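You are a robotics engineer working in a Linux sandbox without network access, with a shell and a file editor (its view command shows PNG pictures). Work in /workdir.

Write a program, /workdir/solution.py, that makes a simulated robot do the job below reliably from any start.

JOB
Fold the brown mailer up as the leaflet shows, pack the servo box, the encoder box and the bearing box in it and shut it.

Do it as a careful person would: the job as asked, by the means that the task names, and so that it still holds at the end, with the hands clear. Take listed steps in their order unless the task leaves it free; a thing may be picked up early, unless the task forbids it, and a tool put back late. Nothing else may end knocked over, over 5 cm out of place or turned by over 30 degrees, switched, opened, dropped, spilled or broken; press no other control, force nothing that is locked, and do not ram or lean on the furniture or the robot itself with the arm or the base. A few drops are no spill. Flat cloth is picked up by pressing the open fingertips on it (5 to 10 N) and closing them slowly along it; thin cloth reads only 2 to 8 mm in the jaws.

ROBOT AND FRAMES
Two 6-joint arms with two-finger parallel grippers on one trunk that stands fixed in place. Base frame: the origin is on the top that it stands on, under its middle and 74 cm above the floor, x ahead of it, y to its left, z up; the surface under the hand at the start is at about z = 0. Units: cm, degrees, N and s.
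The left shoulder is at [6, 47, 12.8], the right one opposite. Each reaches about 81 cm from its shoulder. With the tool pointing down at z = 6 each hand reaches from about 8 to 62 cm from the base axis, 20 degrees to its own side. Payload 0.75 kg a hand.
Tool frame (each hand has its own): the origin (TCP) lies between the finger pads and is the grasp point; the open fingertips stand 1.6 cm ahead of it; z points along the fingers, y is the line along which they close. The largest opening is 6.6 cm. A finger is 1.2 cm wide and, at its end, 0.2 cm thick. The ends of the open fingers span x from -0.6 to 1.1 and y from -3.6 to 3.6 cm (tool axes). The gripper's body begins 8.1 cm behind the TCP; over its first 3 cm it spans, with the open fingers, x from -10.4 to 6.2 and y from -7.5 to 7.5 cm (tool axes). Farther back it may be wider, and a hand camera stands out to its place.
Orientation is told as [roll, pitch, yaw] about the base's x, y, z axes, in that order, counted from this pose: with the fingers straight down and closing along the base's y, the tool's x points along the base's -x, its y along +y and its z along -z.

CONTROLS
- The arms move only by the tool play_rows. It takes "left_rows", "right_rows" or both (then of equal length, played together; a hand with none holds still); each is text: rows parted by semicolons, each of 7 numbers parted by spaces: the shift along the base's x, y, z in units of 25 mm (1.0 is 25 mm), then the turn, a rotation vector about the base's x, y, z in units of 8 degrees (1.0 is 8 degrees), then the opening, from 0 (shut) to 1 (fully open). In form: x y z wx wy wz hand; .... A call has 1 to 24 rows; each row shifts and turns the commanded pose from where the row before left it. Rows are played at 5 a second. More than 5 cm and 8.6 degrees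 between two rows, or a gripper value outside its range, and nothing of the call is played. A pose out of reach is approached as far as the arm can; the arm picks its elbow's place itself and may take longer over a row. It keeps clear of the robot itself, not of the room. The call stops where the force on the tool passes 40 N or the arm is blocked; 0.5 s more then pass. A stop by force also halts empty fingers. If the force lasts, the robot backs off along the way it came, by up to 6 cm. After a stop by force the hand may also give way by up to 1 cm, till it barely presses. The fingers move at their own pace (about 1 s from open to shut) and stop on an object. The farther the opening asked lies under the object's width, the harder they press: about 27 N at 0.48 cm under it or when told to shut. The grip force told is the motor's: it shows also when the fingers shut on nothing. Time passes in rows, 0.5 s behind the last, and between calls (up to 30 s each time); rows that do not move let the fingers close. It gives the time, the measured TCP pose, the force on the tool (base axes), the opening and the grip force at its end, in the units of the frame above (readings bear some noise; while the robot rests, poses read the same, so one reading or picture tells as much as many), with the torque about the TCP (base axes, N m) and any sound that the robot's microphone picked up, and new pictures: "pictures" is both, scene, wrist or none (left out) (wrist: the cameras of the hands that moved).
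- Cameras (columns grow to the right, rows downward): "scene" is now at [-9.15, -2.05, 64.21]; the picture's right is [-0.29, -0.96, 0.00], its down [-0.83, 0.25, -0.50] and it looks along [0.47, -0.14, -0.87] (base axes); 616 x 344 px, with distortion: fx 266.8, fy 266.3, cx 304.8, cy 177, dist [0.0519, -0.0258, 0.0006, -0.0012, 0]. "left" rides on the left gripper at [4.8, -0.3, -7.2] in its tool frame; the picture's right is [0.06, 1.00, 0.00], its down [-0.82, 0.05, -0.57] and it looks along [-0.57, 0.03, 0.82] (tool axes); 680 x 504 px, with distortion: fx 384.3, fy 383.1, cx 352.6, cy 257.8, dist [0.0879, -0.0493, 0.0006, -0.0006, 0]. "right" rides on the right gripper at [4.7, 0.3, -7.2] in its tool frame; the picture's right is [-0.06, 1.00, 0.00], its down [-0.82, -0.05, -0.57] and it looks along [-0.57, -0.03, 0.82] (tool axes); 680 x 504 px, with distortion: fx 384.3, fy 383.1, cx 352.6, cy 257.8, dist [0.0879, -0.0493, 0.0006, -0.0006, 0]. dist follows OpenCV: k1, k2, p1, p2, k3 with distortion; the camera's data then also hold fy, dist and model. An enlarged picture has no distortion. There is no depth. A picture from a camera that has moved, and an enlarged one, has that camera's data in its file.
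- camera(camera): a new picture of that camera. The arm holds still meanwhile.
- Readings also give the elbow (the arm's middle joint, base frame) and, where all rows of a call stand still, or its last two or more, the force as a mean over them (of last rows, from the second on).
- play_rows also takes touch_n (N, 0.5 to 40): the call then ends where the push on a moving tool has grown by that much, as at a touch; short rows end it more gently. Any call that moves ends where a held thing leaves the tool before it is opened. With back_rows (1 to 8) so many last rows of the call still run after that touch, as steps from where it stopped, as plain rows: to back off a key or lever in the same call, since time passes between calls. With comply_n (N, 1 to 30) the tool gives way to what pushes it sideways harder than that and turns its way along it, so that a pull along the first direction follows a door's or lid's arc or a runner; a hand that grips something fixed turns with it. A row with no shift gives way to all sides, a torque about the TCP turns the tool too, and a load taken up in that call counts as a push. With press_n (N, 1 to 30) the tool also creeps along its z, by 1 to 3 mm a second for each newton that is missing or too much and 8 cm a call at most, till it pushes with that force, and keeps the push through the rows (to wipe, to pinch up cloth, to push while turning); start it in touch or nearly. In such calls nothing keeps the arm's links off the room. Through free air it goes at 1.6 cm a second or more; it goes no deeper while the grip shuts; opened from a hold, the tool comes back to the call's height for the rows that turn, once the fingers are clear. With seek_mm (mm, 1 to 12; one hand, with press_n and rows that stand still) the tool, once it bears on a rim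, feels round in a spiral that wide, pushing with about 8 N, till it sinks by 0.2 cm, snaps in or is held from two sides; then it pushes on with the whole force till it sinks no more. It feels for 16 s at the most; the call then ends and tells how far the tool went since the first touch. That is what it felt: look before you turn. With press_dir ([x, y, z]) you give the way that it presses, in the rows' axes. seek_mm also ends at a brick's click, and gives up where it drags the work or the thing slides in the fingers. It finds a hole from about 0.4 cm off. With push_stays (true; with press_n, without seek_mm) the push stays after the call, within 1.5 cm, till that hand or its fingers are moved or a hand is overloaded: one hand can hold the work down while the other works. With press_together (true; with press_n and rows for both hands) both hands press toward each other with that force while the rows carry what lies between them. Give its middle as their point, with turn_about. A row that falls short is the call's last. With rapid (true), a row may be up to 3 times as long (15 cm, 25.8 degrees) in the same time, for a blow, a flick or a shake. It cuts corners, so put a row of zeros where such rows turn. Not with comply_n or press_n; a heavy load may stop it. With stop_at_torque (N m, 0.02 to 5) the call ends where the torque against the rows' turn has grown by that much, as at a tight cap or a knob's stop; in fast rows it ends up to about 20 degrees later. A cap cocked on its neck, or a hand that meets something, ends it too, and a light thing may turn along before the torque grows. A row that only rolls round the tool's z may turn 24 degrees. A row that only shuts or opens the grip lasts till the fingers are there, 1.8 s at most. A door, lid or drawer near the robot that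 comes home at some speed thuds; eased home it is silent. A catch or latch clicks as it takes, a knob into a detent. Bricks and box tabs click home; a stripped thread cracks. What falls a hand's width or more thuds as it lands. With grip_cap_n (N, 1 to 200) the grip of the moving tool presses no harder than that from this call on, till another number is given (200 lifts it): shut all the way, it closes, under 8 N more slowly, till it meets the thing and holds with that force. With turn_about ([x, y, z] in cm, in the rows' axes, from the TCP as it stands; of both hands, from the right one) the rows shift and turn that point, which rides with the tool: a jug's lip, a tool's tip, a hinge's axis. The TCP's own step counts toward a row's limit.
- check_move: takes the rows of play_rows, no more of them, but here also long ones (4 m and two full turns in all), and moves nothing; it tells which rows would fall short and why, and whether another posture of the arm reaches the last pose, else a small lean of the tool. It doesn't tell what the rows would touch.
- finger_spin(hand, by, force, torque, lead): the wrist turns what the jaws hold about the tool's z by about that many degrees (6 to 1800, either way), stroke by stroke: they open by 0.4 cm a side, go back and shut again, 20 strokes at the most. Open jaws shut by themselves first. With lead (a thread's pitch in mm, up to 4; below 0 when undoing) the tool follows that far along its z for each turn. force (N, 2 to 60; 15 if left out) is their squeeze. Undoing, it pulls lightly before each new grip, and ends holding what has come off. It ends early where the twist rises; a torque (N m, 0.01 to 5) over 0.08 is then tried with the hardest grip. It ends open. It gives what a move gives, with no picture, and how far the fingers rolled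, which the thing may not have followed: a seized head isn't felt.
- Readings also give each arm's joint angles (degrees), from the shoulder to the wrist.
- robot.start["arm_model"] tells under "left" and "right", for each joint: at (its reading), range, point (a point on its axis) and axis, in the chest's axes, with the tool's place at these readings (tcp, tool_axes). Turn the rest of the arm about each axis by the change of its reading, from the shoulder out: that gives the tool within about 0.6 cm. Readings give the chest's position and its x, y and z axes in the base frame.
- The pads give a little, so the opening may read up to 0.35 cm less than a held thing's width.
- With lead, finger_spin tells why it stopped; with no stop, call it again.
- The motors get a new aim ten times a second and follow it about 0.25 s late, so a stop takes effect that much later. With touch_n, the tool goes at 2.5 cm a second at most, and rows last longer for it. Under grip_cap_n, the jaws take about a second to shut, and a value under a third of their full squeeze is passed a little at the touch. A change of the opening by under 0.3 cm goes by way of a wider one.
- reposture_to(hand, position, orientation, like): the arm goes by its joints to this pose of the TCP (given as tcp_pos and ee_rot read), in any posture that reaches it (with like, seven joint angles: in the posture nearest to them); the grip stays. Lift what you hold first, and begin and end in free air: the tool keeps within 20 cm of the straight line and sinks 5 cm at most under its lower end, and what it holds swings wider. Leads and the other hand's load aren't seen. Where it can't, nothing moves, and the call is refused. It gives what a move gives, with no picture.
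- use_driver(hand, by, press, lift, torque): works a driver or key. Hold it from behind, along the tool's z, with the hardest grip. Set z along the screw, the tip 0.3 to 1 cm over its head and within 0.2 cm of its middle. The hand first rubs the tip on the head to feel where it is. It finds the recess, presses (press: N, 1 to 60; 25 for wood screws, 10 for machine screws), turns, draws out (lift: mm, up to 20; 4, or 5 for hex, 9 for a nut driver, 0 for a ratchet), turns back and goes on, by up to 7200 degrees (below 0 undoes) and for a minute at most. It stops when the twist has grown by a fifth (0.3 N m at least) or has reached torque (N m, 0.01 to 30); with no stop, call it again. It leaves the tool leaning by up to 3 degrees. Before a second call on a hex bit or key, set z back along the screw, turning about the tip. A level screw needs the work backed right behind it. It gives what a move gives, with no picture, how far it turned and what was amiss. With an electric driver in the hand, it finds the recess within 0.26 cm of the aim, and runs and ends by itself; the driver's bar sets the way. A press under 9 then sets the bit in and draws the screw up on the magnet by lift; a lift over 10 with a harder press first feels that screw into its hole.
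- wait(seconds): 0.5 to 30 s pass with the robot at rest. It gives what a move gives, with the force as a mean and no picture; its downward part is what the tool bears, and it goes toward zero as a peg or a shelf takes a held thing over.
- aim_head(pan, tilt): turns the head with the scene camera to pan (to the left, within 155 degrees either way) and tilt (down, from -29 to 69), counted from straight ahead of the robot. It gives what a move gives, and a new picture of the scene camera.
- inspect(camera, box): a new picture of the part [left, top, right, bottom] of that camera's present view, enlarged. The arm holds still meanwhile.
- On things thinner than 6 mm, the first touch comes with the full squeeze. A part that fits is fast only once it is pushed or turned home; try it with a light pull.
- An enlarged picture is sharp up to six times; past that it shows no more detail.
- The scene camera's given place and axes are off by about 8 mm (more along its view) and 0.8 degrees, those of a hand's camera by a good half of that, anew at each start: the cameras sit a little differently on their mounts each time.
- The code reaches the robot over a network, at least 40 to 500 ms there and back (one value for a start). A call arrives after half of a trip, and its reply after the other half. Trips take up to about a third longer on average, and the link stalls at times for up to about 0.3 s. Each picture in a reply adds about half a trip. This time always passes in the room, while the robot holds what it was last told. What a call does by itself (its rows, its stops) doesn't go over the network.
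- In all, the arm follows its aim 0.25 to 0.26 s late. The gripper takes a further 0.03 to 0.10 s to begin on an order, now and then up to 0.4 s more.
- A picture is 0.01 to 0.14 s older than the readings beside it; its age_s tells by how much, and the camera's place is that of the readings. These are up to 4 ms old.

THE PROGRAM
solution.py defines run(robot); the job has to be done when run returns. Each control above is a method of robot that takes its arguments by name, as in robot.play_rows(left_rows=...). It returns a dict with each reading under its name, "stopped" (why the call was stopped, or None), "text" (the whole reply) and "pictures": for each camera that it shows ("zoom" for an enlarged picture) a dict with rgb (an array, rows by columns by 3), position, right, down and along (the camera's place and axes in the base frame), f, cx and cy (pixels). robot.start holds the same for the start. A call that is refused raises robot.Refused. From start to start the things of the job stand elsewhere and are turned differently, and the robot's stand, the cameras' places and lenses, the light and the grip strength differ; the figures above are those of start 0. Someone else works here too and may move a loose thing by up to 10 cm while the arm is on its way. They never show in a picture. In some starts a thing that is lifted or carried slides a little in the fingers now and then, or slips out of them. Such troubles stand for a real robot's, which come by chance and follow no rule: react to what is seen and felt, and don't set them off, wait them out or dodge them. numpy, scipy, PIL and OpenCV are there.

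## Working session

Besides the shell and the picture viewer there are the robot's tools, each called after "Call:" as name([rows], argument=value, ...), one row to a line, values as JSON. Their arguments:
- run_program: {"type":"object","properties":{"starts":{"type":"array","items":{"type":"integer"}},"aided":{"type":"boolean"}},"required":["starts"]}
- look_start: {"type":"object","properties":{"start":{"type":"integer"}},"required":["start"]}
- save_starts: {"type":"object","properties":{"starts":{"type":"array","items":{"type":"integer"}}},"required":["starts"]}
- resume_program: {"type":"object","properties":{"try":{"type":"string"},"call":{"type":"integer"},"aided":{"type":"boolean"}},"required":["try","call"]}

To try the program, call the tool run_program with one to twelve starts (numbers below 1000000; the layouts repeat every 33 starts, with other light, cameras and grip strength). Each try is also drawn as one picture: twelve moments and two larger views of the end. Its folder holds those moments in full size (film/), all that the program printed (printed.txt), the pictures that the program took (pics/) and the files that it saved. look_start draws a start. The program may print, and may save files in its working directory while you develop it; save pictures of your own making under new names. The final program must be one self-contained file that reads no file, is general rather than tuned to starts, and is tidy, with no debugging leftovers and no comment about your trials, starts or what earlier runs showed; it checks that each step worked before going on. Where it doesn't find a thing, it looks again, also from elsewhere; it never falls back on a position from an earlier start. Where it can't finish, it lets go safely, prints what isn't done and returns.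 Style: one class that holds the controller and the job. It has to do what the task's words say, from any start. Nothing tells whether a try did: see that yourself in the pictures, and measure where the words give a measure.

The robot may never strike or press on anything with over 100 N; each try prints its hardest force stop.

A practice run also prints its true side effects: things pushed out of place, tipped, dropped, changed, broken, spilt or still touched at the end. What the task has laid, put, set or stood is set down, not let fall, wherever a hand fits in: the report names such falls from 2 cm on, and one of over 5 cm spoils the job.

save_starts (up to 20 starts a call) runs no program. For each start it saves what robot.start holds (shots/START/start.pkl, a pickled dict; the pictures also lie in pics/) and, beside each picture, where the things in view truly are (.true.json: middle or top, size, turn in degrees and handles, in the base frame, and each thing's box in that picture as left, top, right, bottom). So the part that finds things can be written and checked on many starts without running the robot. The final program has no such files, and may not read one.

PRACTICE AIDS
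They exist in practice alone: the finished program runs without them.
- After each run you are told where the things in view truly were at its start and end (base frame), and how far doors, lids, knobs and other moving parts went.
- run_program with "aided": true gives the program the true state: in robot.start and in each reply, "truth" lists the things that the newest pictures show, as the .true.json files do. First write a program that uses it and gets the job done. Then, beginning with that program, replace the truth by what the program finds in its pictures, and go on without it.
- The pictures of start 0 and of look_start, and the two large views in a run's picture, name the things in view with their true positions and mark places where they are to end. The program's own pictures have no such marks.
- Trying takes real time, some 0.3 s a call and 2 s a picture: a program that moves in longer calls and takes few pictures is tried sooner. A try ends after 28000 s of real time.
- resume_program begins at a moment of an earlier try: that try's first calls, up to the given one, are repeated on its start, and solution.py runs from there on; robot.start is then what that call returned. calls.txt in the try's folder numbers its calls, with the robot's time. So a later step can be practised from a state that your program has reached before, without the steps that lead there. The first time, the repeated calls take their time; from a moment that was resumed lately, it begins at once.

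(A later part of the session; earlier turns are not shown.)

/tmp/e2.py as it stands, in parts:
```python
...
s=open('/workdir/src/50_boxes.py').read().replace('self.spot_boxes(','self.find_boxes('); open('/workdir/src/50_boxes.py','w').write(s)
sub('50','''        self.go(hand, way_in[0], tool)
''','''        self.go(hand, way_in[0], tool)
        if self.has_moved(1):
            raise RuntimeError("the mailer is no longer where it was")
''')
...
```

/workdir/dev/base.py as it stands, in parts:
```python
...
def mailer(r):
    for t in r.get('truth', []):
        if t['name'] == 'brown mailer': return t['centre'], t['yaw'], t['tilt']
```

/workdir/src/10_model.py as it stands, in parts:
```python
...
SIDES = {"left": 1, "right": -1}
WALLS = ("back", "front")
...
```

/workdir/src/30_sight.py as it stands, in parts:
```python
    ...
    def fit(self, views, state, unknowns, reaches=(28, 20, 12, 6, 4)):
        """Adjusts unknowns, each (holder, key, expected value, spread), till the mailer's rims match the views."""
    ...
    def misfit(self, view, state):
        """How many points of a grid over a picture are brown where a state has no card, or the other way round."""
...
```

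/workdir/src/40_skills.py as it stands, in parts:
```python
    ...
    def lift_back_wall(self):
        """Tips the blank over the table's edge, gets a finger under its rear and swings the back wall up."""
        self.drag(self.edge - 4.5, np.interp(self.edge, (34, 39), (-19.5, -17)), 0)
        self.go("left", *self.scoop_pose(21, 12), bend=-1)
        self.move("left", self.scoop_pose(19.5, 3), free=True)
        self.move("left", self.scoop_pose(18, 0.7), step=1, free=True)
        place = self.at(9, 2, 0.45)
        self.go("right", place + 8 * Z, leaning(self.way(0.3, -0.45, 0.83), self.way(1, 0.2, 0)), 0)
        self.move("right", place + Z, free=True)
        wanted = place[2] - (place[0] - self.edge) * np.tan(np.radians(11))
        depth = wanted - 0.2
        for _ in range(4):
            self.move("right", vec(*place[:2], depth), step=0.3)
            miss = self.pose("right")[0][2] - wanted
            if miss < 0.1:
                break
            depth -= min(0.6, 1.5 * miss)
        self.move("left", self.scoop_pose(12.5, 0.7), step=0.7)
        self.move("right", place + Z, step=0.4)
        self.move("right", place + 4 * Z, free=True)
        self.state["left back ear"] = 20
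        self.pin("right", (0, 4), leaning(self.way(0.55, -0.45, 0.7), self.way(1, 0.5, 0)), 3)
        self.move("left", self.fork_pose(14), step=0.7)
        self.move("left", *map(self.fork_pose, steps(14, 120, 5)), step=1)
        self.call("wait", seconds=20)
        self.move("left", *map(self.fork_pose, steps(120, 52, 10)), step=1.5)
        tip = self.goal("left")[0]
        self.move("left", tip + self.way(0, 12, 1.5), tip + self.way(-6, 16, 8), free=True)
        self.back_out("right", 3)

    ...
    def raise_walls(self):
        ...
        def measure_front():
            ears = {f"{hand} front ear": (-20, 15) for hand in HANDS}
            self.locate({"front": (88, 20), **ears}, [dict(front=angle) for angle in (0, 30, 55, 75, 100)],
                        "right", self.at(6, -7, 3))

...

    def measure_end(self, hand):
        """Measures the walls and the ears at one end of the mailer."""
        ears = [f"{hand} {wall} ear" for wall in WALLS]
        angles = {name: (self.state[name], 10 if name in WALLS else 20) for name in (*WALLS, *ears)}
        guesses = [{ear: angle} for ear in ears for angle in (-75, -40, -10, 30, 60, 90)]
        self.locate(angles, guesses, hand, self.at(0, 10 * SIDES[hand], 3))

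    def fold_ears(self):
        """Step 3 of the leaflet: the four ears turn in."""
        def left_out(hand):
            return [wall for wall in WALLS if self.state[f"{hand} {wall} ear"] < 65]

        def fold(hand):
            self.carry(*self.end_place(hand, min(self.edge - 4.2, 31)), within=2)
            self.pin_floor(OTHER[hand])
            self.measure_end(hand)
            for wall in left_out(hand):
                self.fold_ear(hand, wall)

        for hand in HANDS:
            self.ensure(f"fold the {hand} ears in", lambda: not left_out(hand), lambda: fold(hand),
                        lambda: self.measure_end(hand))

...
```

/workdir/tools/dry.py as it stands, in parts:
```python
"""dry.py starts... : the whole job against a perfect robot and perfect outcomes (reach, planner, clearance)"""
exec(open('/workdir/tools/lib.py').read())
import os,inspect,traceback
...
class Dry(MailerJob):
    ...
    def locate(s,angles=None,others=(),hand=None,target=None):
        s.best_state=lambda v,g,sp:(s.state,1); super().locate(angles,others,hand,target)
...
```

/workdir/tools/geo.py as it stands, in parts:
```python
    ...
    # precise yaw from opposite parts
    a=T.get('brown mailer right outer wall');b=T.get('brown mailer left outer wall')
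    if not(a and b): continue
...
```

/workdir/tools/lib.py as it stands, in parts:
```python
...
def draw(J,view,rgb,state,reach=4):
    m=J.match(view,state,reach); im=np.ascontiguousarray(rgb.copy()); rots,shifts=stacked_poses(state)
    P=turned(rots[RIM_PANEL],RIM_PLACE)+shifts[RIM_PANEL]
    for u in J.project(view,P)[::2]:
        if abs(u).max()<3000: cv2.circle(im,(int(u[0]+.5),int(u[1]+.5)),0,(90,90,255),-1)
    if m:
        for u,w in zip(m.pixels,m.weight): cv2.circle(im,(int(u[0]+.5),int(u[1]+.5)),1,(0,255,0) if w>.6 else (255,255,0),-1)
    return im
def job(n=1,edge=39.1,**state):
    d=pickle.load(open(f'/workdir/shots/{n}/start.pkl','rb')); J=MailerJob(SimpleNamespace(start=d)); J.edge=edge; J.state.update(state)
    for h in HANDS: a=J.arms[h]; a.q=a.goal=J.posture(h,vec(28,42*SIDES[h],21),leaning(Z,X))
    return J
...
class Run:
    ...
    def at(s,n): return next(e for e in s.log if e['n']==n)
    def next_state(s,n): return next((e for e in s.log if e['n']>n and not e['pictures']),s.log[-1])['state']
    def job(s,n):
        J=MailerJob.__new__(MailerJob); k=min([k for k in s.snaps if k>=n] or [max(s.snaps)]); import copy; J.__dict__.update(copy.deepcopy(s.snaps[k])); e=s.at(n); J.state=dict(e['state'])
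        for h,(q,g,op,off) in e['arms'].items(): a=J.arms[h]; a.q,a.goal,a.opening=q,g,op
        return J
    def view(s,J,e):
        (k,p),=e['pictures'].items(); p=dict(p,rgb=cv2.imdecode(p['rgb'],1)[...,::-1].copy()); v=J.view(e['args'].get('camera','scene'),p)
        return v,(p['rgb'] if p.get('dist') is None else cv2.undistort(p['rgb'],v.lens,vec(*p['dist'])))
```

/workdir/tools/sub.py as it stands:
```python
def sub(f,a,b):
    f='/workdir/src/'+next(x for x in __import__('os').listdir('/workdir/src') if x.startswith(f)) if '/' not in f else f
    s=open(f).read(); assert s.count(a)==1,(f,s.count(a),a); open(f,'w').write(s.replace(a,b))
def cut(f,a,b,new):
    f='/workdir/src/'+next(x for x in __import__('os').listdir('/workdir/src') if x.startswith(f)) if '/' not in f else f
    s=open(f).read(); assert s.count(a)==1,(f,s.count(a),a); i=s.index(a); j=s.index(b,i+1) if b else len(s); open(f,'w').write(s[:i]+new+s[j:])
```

```bash
cd /workdir && cat > /tmp/e.py <<'E'
exec(open('/workdir/tools/sub.py').read())
cut('40','''        """Measures the walls and the ears at one end of the mailer."""''','''    def fold_ears(''','''        """Measures the walls and the ears at one end of the mailer, and the lid's wing above them."""
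        ears, wing = [f"{hand} {wall} ear" for wall in WALLS], f"{hand} wing"
        angles = {name: (self.state[name], 20 if name in ears else 10) for name in (*WALLS, *ears, wing)}
        guesses = [{ear: angle} for ear in ears for angle in (-75, -40, -10, 30, 60, 90)] + [{wing: 0}, {wing: 60}]
        self.locate(angles, guesses, hand, self.at(0, 10 * SIDES[hand], 3))

''')
E
python3 /tmp/e.py; cat > /tmp/mend.py <<'E'
exec(open('/workdir/tools/lib.py').read())
for r in sys.argv[1:]:
    R=Run(r+'/'); L=R.log
    for i,e in enumerate(L):
        if e['who'][:2]==['look','peer'] and 'measure_end' in e['who']+L[i+1]['who'] or e['who'][:2]==['look','peer'] and L[i+1]['who'][:2]==['look','look_at'] and abs(e['true'].get('front',0)-88)<12 and e['true'].get('right outer',0)<5 and e['true'].get('back',0)>60 and e['state']['left front ear']!=-20:
            h=e['args']['camera']; J=R.job(e['n']); v1=R.view(J,e)[0]; J2=R.job(e['n']+1); v2=R.view(J2,L[i+1])[0]
            J.peer=lambda *a:v1; J.look_at=lambda *a:v2; J.look=lambda *a:v2; t=time.time()
            try: J.measure_end(h)
            except RuntimeError as x: print(x)
            T={**J.state,**e['true'],**L[i+1]['true']}; old=R.next_state(e['n']+1)
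            print(r,e['n'],h[0],' '.join('%s %.0f(%+.0f/%+.0f)'%(k.replace(h+' ',''),T[k],J.state[k]-T[k],old[k]-T[k]) for k in ('back','front',h+' back ear',h+' front ear',h+' wing')),'xy %.1f %.1f / %.1f %.1f'%(J.state['x']-T['x'],J.state['y']-T['y'],old['x']-T['x'],old['y']-T['y']),'%.0fs'%(time.time()-t),flush=True)
E
nproc; (python3 /tmp/mend.py 069_start67 069_start70 & python3 /tmp/mend.py 069_start84 065_start36 & python3 /tmp/mend.py 065_start44 065_start0 & python3 tools/dry.py 1 4 & wait) 2>&1 | cut -c1-170
```

```text
2
069_start84 281 l back 86(-3/-3) front 89(+1/+1) back ear -28(+2/+2) front ear -37(-1/-0) wing 0(+1/+0) xy -0.0 -0.2 / -0.0 -0.2 4s
065_start44 307 l back 90(-2/-2) front 89(+2/+2) back ear -28(+1/+1) front ear -34(-1/-1) wing 0(-0/+0) xy 0.2 -0.5 / 0.2 -0.5 6s
069_start67 267 l back 84(-0/-0) front 90(+1/+1) back ear -27(+1/+1) front ear -34(+0/-0) wing 0(-2/-0) xy -0.0 0.2 / -0.0 0.2 6s
069_start84 312 l back 82(-3/-3) front 84(+0/+0) back ear 91(-1/-1) front ear 91(-1/-0) wing 0(+1/+0) xy 0.0 -0.2 / 0.0 -0.2 6s
065_start44 335 l back 83(-2/-2) front 83(+1/+1) back ear 90(+1/+2) front ear 89(-0/-0) wing 0(+0/+0) xy 0.1 -0.5 / 0.1 -0.5 5s
069_start67 298 l back 82(-0/-0) front 83(+0/+0) back ear 91(-1/-1) front ear 89(-3/-2) wing 0(-2/-0) xy 0.0 0.2 / 0.0 0.2 6s
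069_start84 336 r back 82(-3/-3) front 90(+1/+1) back ear -33(+2/+2) front ear -36(-0/-0) wing -9(+1/+9) xy 0.0 -0.1 / 0.0 -0.1 5s
065_start44 359 r back 83(-2/-2) front 90(+1/+1) back ear -36(+2/+2) front ear -34(-1/-1) wing -5(+0/+5) xy 0.3 -0.4 / 0.3 -0.4 6s
069_start67 322 r back 82(-0/-0) front 90(+1/+1) back ear -33(+1/+1) front ear -34(+0/+0) wing 0(-2/-0) xy -0.0 0.1 / -0.0 0.1 6s
069_start84 364 r back 74(-3/-3) front 81(+1/+1) back ear 91(+1/+0) front ear 82(+0/+0) wing -9(-0/+9) xy 0.1 -0.1 / 0.1 -0.1 6s
065_start44 386 r back 84(-2/-2) front 82(+1/+1) back ear 90(+0/+1) front ear 88(+1/+0) wing -5(+0/+5) xy 0.2 -0.4 / 0.2 -0.4 6s
069_start67 350 r back 71(-0/-0) front 81(+1/+1) back ear 95(-1/-1) front ear 81(-0/-1) wing 61(-79/-61) xy -0.0 0.0 / -0.0 0.0 6s
069_start84 386 r back 90(-3/-3) front 88(+1/+1) back ear 91(-0/-1) front ear 82(+2/+3) wing -7(+1/+7) xy 0.0 -0.1 / 0.0 -0.1 7s
065_start44 409 r back 91(-2/-2) front 89(+1/+1) back ear 90(+1/+0) front ear 88(+1/+1) wing -4(+1/+4) xy 0.2 -0.4 / 0.2 -0.4 7s
065_start36 290 l back 86(-0/-0) front 90(+1/+1) back ear -29(+1/+1) front ear -37(+0/+1) wing 0(-2/-0) xy 0.4 -0.3 / 0.4 -0.3 6s
065_start0 282 l back 87(-0/-0) front 90(+2/+2) back ear -26(-0/-0) front ear -38(-1/-1) wing -0(-2/+0) xy -0.2 -0.4 / -0.2 -0.4 6s
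   1 left ['stow', 'w'] reach 57 [63. 40. 56. 17. 87. 61.]
The mailer is folded, packed and shut.
1 calls 425 pics 82 sum 903808.493 42s
065_start36 303 l back 94(-1/-1) front 90(+1/+1) back ear 4(+1/+2) front ear -37(+47/+47) wing -4(-1/+4) xy 0.3 -0.3 / 0.3 -0.3 6s
065_start0 310 l back 81(+0/+0) front 84(+0/+0) back ear 92(+1/+1) front ear 89(-0/-0) wing -0(-3/+0) xy -0.2 -0.3 / -0.2 -0.3 6s
065_start36 324 l back 93(-1/-1) front 90(+1/+1) back ear 4(+2/+2) front ear -37(+1/+1) wing -4(-2/+4) xy 0.3 -0.3 / 0.3 -0.3 5s
065_start0 334 r back 82(+0/+0) front 90(+1/+1) back ear -31(+1/+1) front ear -38(-0/-0) wing 0(-2/+0) xy -0.2 -0.3 / -0.2 -0.3 6s
065_start36 351 l back 82(+0/+0) front 84(+1/+1) back ear 92(-2/-2) front ear 89(-4/-5) wing -4(-2/+4) xy 0.3 -0.2 / 0.3 -0.2 6s
065_start0 365 r back 81(-0/-0) front 84(+0/+0) back ear 92(+0/-0) front ear 88(-1/-1) wing 0(-1/+0) xy -0.2 -0.3 / -0.2 -0.3 7s
065_start36 375 r back 82(-0/-0) front 90(+1/+1) back ear -36(-0/-0) front ear -37(-1/-1) wing 0(-3/+0) xy 0.3 -0.2 / 0.3 -0.2 6s
065_start0 387 r back 91(-0/-0) front 89(+1/+1) back ear 91(-2/-3) front ear 88(-1/-1) wing 0(-1/-0) xy -0.2 -0.3 / -0.2 -0.3 5s
065_start36 404 r back 81(-0/-0) front 84(+1/+1) back ear 91(+1/+0) front ear 89(-0/-0) wing 0(-2/+0) xy 0.4 -0.3 / 0.4 -0.3 5s
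065_start36 426 r back 91(-0/-0) front 89(+1/+1) back ear 91(+1/+1) front ear 89(+1/+1) wing 1(-2/-1) xy 0.3 -0.3 / 0.3 -0.3 4s
   4 draw_out
   4 left ['fold_back_wall', 'w'] folded 165 [ 54.   6. 165. -26. -73. -18.]
The mailer is folded, packed and shut.
4 calls 441 pics 85 sum 934394.172 35s
069_start67 369 r back 92(+0/+0) front 81(-0/-0) back ear 95(-3/-3) front ear 81(-1/-1) wing 61(+0/-61) xy -0.1 0.2 / -0.1 0.2 66s
069_start67 375 r back 92(+0/+0) front 81(+0/+0) back ear 95(-2/-2) front ear 81(-3/-3) wing 61(+1/-61) xy -0.1 0.1 / -0.1 0.1 3s
069_start67 381 r back 92(+0/+0) front 81(+0/+0) back ear 95(-2/-3) front ear 81(-3/-4) wing 61(+1/-61) xy -0.1 0.1 / -0.1 0.2 3s
069_start70 295 l back 89(-1/-1) front 90(+0/+0) back ear -29(+2/+1) front ear -38(+0/+0) wing -1(-2/+1) xy 0.2 0.1 / 0.2 0.1 2s
069_start70 323 l back 82(-1/-1) front 84(+0/+0) back ear 91(-1/-1) front ear 89(-2/-2) wing -1(-0/+1) xy 0.1 0.3 / 0.1 0.3 3s
069_start70 347 r back 82(-1/-1) front 90(+1/+1) back ear -34(+2/+2) front ear -38(-0/-1) wing -10(+0/+10) xy 0.1 0.4 / 0.1 0.4 2s
069_start70 376 r back 74(-1/-1) front 86(+1/+1) back ear 98(-0/-0) front ear 74(+0/-0) wing -10(+0/+10) xy 0.1 0.3 / 0.1 0.3 2s
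069_start70 398 r back 90(-1/-1) front 88(+0/+0) back ear 98(+2/+2) front ear 74(+1/+1) wing -8(-0/+8) xy 0.2 0.3 / 0.2 0.3 3s
```

```bash
cd /workdir && cat > /tmp/b.py <<'E'
exec(open('/workdir/tools/lib.py').read())
R=Run('069_start67/'); e=R.at(350); J=R.job(350); v1,rgb1=R.view(J,e); v2,rgb2=R.view(R.job(351),R.at(351))
print({k:round(v) for k,v in J.state.items() if abs(v)>1})
sp={'x':4,'y':4,'yaw':12,'back':10,'front':10,'right back ear':20,'right front ear':20,'right wing':10}
ims=[]
for g in ({},{'right wing':60},{'right wing':60,'back':71},{'right wing':30}):
    st={**J.state,**g}; un=[(st,k,st[k],s) for k,s in sp.items()]; sc,su=J.fit([v1,v2],st,un); mf=[J.misfit(v,st) for v in (v1,v2)]
    print(g,round(sc,1),round(su,2),mf,{k:round(st[k],1) for k in sp})
    if len(ims)<2: ims.append(np.hstack([cv2.resize(draw(J,v,r,st),(560,400)) for v,r in ((v1,rgb1),(v2,rgb2))]))
cv2.imwrite('view/s.png',np.vstack(ims)[...,::-1])
E
python3 /tmp/b.py
```

```text
{'front': 91, 'back': 82, 'left front ear': 86, 'left back ear': 89, 'right front ear': 90, 'right back ear': 90, 'x': 31, 'y': 2, 'yaw': 3}
{} 467.2 0.98 [np.int64(17), np.int64(8)] {'x': np.float64(31.8), 'y': np.float64(2.4), 'yaw': np.float64(6.4), 'back': np.float64(70.7), 'front': np.float64(81.8), 'right back ear': np.float64(93.9), 'right front ear': np.float64(80.6), 'right wing': np.float64(-18.0)}
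{'right wing': 60} 434.9 0.99 [np.int64(17), np.int64(8)] {'x': np.float64(31.8), 'y': np.float64(2.4), 'yaw': np.float64(6.4), 'back': np.float64(71.5), 'front': np.float64(81.8), 'right back ear': np.float64(94.0), 'right front ear': np.float64(80.9), 'right wing': np.float64(56.6)}
{'right wing': 60, 'back': 71} 485.4 0.98 [np.int64(18), np.int64(8)] {'x': np.float64(31.8), 'y': np.float64(2.5), 'yaw': np.float64(6.4), 'back': np.float64(70.6), 'front': np.float64(81.8), 'right back ear': np.float64(93.7), 'right front ear': np.float64(80.5), 'right wing': np.float64(57.1)}
{'right wing': 30} 433.1 0.99 [np.int64(19), np.int64(8)] {'x': np.float64(31.8), 'y': np.float64(2.4), 'yaw': np.float64(6.4), 'back': np.float64(72.2), 'front': np.float64(81.8), 'right back ear': np.float64(94.2), 'right front ear': np.float64(81.0), 'right wing': np.float64(45.8)}
```

View /workdir/view/s.png

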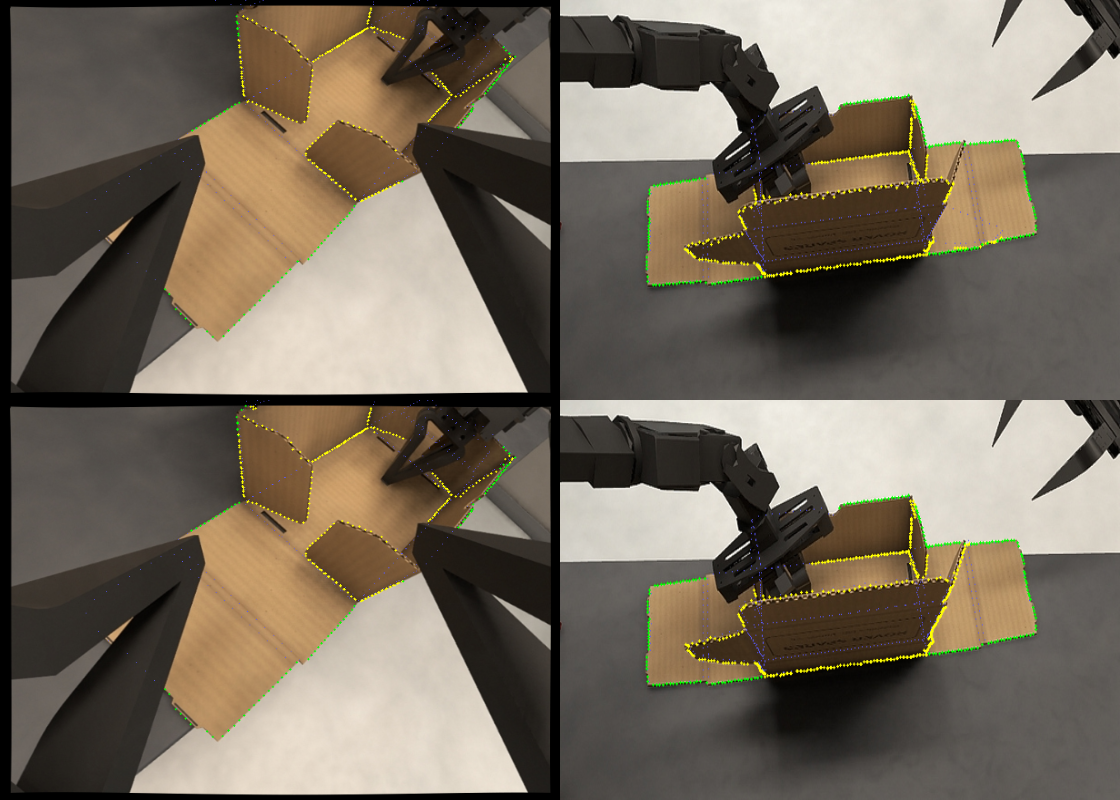

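```bash
cd /workdir && cat > /tmp/e.py <<'E'
exec(open('/workdir/tools/sub.py').read())
sub('40','''for angle in (-75, -40, -10, 30, 60, 90)] + [{wing: 0}, {wing: 60}]
''','''for angle in (-75, -40, -10, 30, 60, 90)]
        guesses += [{wing: 0}, {wing: 60, "back": 72}, {wing: 60, "back": 88}]
''')
E
python3 /tmp/e.py
cat tools/build.py; cat dev/logged.py
```

```text
"""build.py            -> final solution.py
   build.py dev [k=v]  -> with logging (resume=run:call, stop=stage number, do=python code)"""
import sys,glob
files=sorted(glob.glob('/workdir/src/*.py')); s=''.join(open(f).read() for f in files)
if len(sys.argv)>1: s+='\nOPT=%r\n'%dict(a.split('=',1) for a in sys.argv[2:])+open('/workdir/dev/logged.py').read()
compile(s,'solution.py','exec')
open('/workdir/solution.py','w').write(s)
import pickle, copy, glob, time, traceback, inspect as _ins
np.set_printoptions(precision=1, suppress=True, linewidth=200)
def true_state(truth, state):
    state = dict(state)
    for t in truth:
        if t['name'] == 'brown mailer': state.update(x=t['centre'][0], y=t['centre'][1], yaw=(t['yaw'] + 90) % 360 - 180, tilt=t['tilt'])
        elif 'now' in t:
            n = t['name'][13:].replace('lid wing', 'wing').replace('wall top', 'top').replace(' wall', '').replace('tuck flap', 'tuck')
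            state[n.replace('left', 'R').replace('right', 'left').replace('R', 'right')] = t['now']
    return state
def short(n): return n.replace('left ', 'L').replace('right ', 'R').replace(' ear', 'E')
class Logged(MailerJob):
    def __init__(self, robot):
        self.log, self.n, self.true, self.t0, self.stage, self.snaps, self.things = [], 0, {}, time.time(), 0, {}, {}
        self.out = open('trace.txt', 'w', buffering=1)
        if 'resume' in OPT:
            run, call = OPT['resume'].split(':')
            self.__dict__.update(pickle.load(open(sorted(glob.glob(f'/workdir/runs/{run}*'))[0] + '/snaps.pkl', 'rb'))[int(call)]); self.robot = robot; self.reply = robot.start; self.__dict__.setdefault('missed', set())
        else: super().__init__(robot)
        self.start = {k: v for k, v in robot.start.items() if k != 'pictures'}
    def say(self, *a): print('#%d' % self.n, *a, file=self.out)
    def snap(self):
        keep = {k: v for k, v in self.__dict__.items() if k not in ('robot', 'log', 'out', 'snaps', 't0', 'reply', 'cameras', 'overview', 'start')}
        lite = lambda v: SimpleNamespace(**{k: x for k, x in vars(v).items() if k not in ('maps', 'rgb')})
        self.snaps[self.n] = dict(copy.deepcopy(keep), cameras={h: lite(v) for h, v in self.cameras.items()}, overview=self.overview and lite(self.overview))
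    def call(self, name, **args):
        who = [f.function for f in _ins.stack(0)[1:9] if f.function not in ('call', 'play', 'move', '<lambda>', 'act', 'ensure', 'wrapped')][:2]
        robot, got, error = self.robot, [], None
        self.robot = SimpleNamespace(Refused=robot.Refused, **{name: lambda **a: (got.append(getattr(robot, name)(**a)), got[0])[1]})
        try: super().call(name, **args)
        except RuntimeError as e: error = e
        finally: self.robot = robot
        if not got: self.say('REFUSED', who, error); raise error
        r = got[0]
        self.n += 1; self.true = true_state(r.get('truth', []), self.true)
        for t in r.get('truth', []):
            if t['name'].endswith('box'): self.things[t['name']] = t
        pics = {k: dict(p, rgb=cv2.imencode('.jpg', p['rgb'][..., ::-1], [cv2.IMWRITE_JPEG_QUALITY, 97, cv2.IMWRITE_JPEG_SAMPLING_FACTOR, cv2.IMWRITE_JPEG_SAMPLING_FACTOR_444])[1]) for k, p in (r.get('pictures') or {}).items()}
        self.log.append(dict(r, n=self.n, call=name, args=args, who=who, pictures=pics, state=dict(self.state), true=dict(self.true), arms={h: (a.q, a.goal, a.opening, a.offsets.copy()) for h, a in self.arms.items()}))
        if r.get('stopped'): self.say('STOP', who, r['stopped'][8:85])
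        if r.get('heard'): self.say('HEARD', r['heard'])
        for k in r:
            if 'reach' in k or 'short' in k: self.say('SHORT', who, k[:5], str(r[k])[:70])
        if error: raise error
        return r
    def best_state(self, *a):
        r = super().best_state(*a); self.sup = r[1]; return r
    def locate(self, angles=None, *a, **k):
        try: super().locate(angles, *a, **k)
        finally:
            T = self.true; f = lambda n, p=0: '%s=%.*f' % (short(n), p, self.state[n]) + ('(%+.*f)' % (p, self.state[n] - T[n]) if n in T and abs(self.state[n] - T[n]) > (.25 if p else 1.5) else '')
            off = [f'{short(n)}!{T[n]:.0f}' for n in PANELS if n in T and n not in (angles or {}) and abs(T[n] - self.state[n]) > 9]
            self.say('  ', _ins.stack(0)[1].function[:9], f('x', 1), f('y', 1), f('yaw'), *[f(n) for n in angles or {}], *off, 'sup %.2f' % self.sup if self.sup < .85 else '', 'TILT %s' % T['tilt'] if T.get('tilt') else '')
            self.snap()
    def ensure(self, what, done, act, measure, **k):
        if 'tries' in OPT and k.get('tries', 3) < 7: k['tries'] = int(OPT['tries'])
        def wrapped():
            self.snap(); self.say(what, 't=%d real=%d' % (self.reply.get('time_s', 0), time.time() - self.t0))
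            try: act()
            except RuntimeError as e: self.say('TROUBLE', str(e)[:100], [f.name for f in traceback.extract_tb(e.__traceback__)][1:6]); raise
        super().ensure(what, done, wrapped, measure, **k)
    def calibrate(self):
        super().calibrate(); ok = True; T = self.true
        self.say('calibrated', ok, 'edge %.1f' % self.edge, vec(*(self.state[k] - T.get(k, 0) for k in ('x', 'y', 'yaw'))), *[a.offsets for a in self.arms.values()], 'real=%d' % (time.time() - self.t0)); return ok
    def spot_box(self, view, name, *a, **k):
        b = super().spot_box(view, name, *a, **k); t = self.things.get(name)
        if b and t and (np.linalg.norm(b.place[:2] - t['centre'][:2]) > (1.5 if view.camera == 'scene' else .9) or abs((b.yaw - t['yaw'] + 180) % 360 - 180) > 5 or b.likeness < .62): self.say('  ', name, view.camera, 'err', b.place[:2] - t['centre'][:2], (b.yaw - t['yaw'] + 180) % 360 - 180, 'like %.2f' % b.likeness)
        return b
for k, name in enumerate(('prepare', 'clear_table', 'raise_walls', 'fold_ears', 'raise_sides', 'fold_lid_flaps', 'pack', 'shut')):
    def stage(self, k=k, name=name):
        if k < self.stage or k > int(OPT.get('stop', 99)): return
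        self.stage = k; self.snap(); self.say('==', k, name); getattr(MailerJob, name)(self)
    setattr(Logged, name, stage)
def run(robot):
    d = Logged(robot)
    try:
        if 'do' in OPT: exec(open(OPT['do']).read(), dict(globals(), d=d))
        else: d.run()
    except BaseException: d.say('CRASH', traceback.format_exc()[-900:]); raise
    finally:
        d.say('END', ' '.join('%s=%.0f' % (short(n), v) for n, v in d.true.items()), 'real=%d cpu=%d mem=%d' % (time.time() - d.t0, time.process_time(), __import__('resource').getrusage(0).ru_maxrss / 1024))
        pickle.dump(d.snaps, open('snaps.pkl', 'wb')); pickle.dump(d.log, open('log.pkl', 'wb'))
```

```bash
cd /workdir && python3 - <<'E'
exec(open('/workdir/tools/lib.py').read())
R=Run('069_start68/'); print([ (e['n'],e['call'],e.get('time_s')) for e in R.log if 385<=e['n']<=390], [k for k in R.snaps if 360<k<420])
E
sed -n 385,392p runs/069_start68/calls.txt; python3 tools/build.py dev
```

```text
[(385, 'play_rows', 863.6), (386, 'play_rows', 866.6), (387, 'play_rows', 870.5), (388, 'camera', None), (389, 'inspect', None), (390, 'play_rows', 874.6)] [365, 372, 389, 396, 411, 418]
385 860.4 s play_rows
386 863.6 s play_rows
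387 866.6 s play_rows
388 870.5 s play_rows
389 870.6 s camera
390 870.7 s inspect
391 874.6 s play_rows
392 876.2 s play_rows
```

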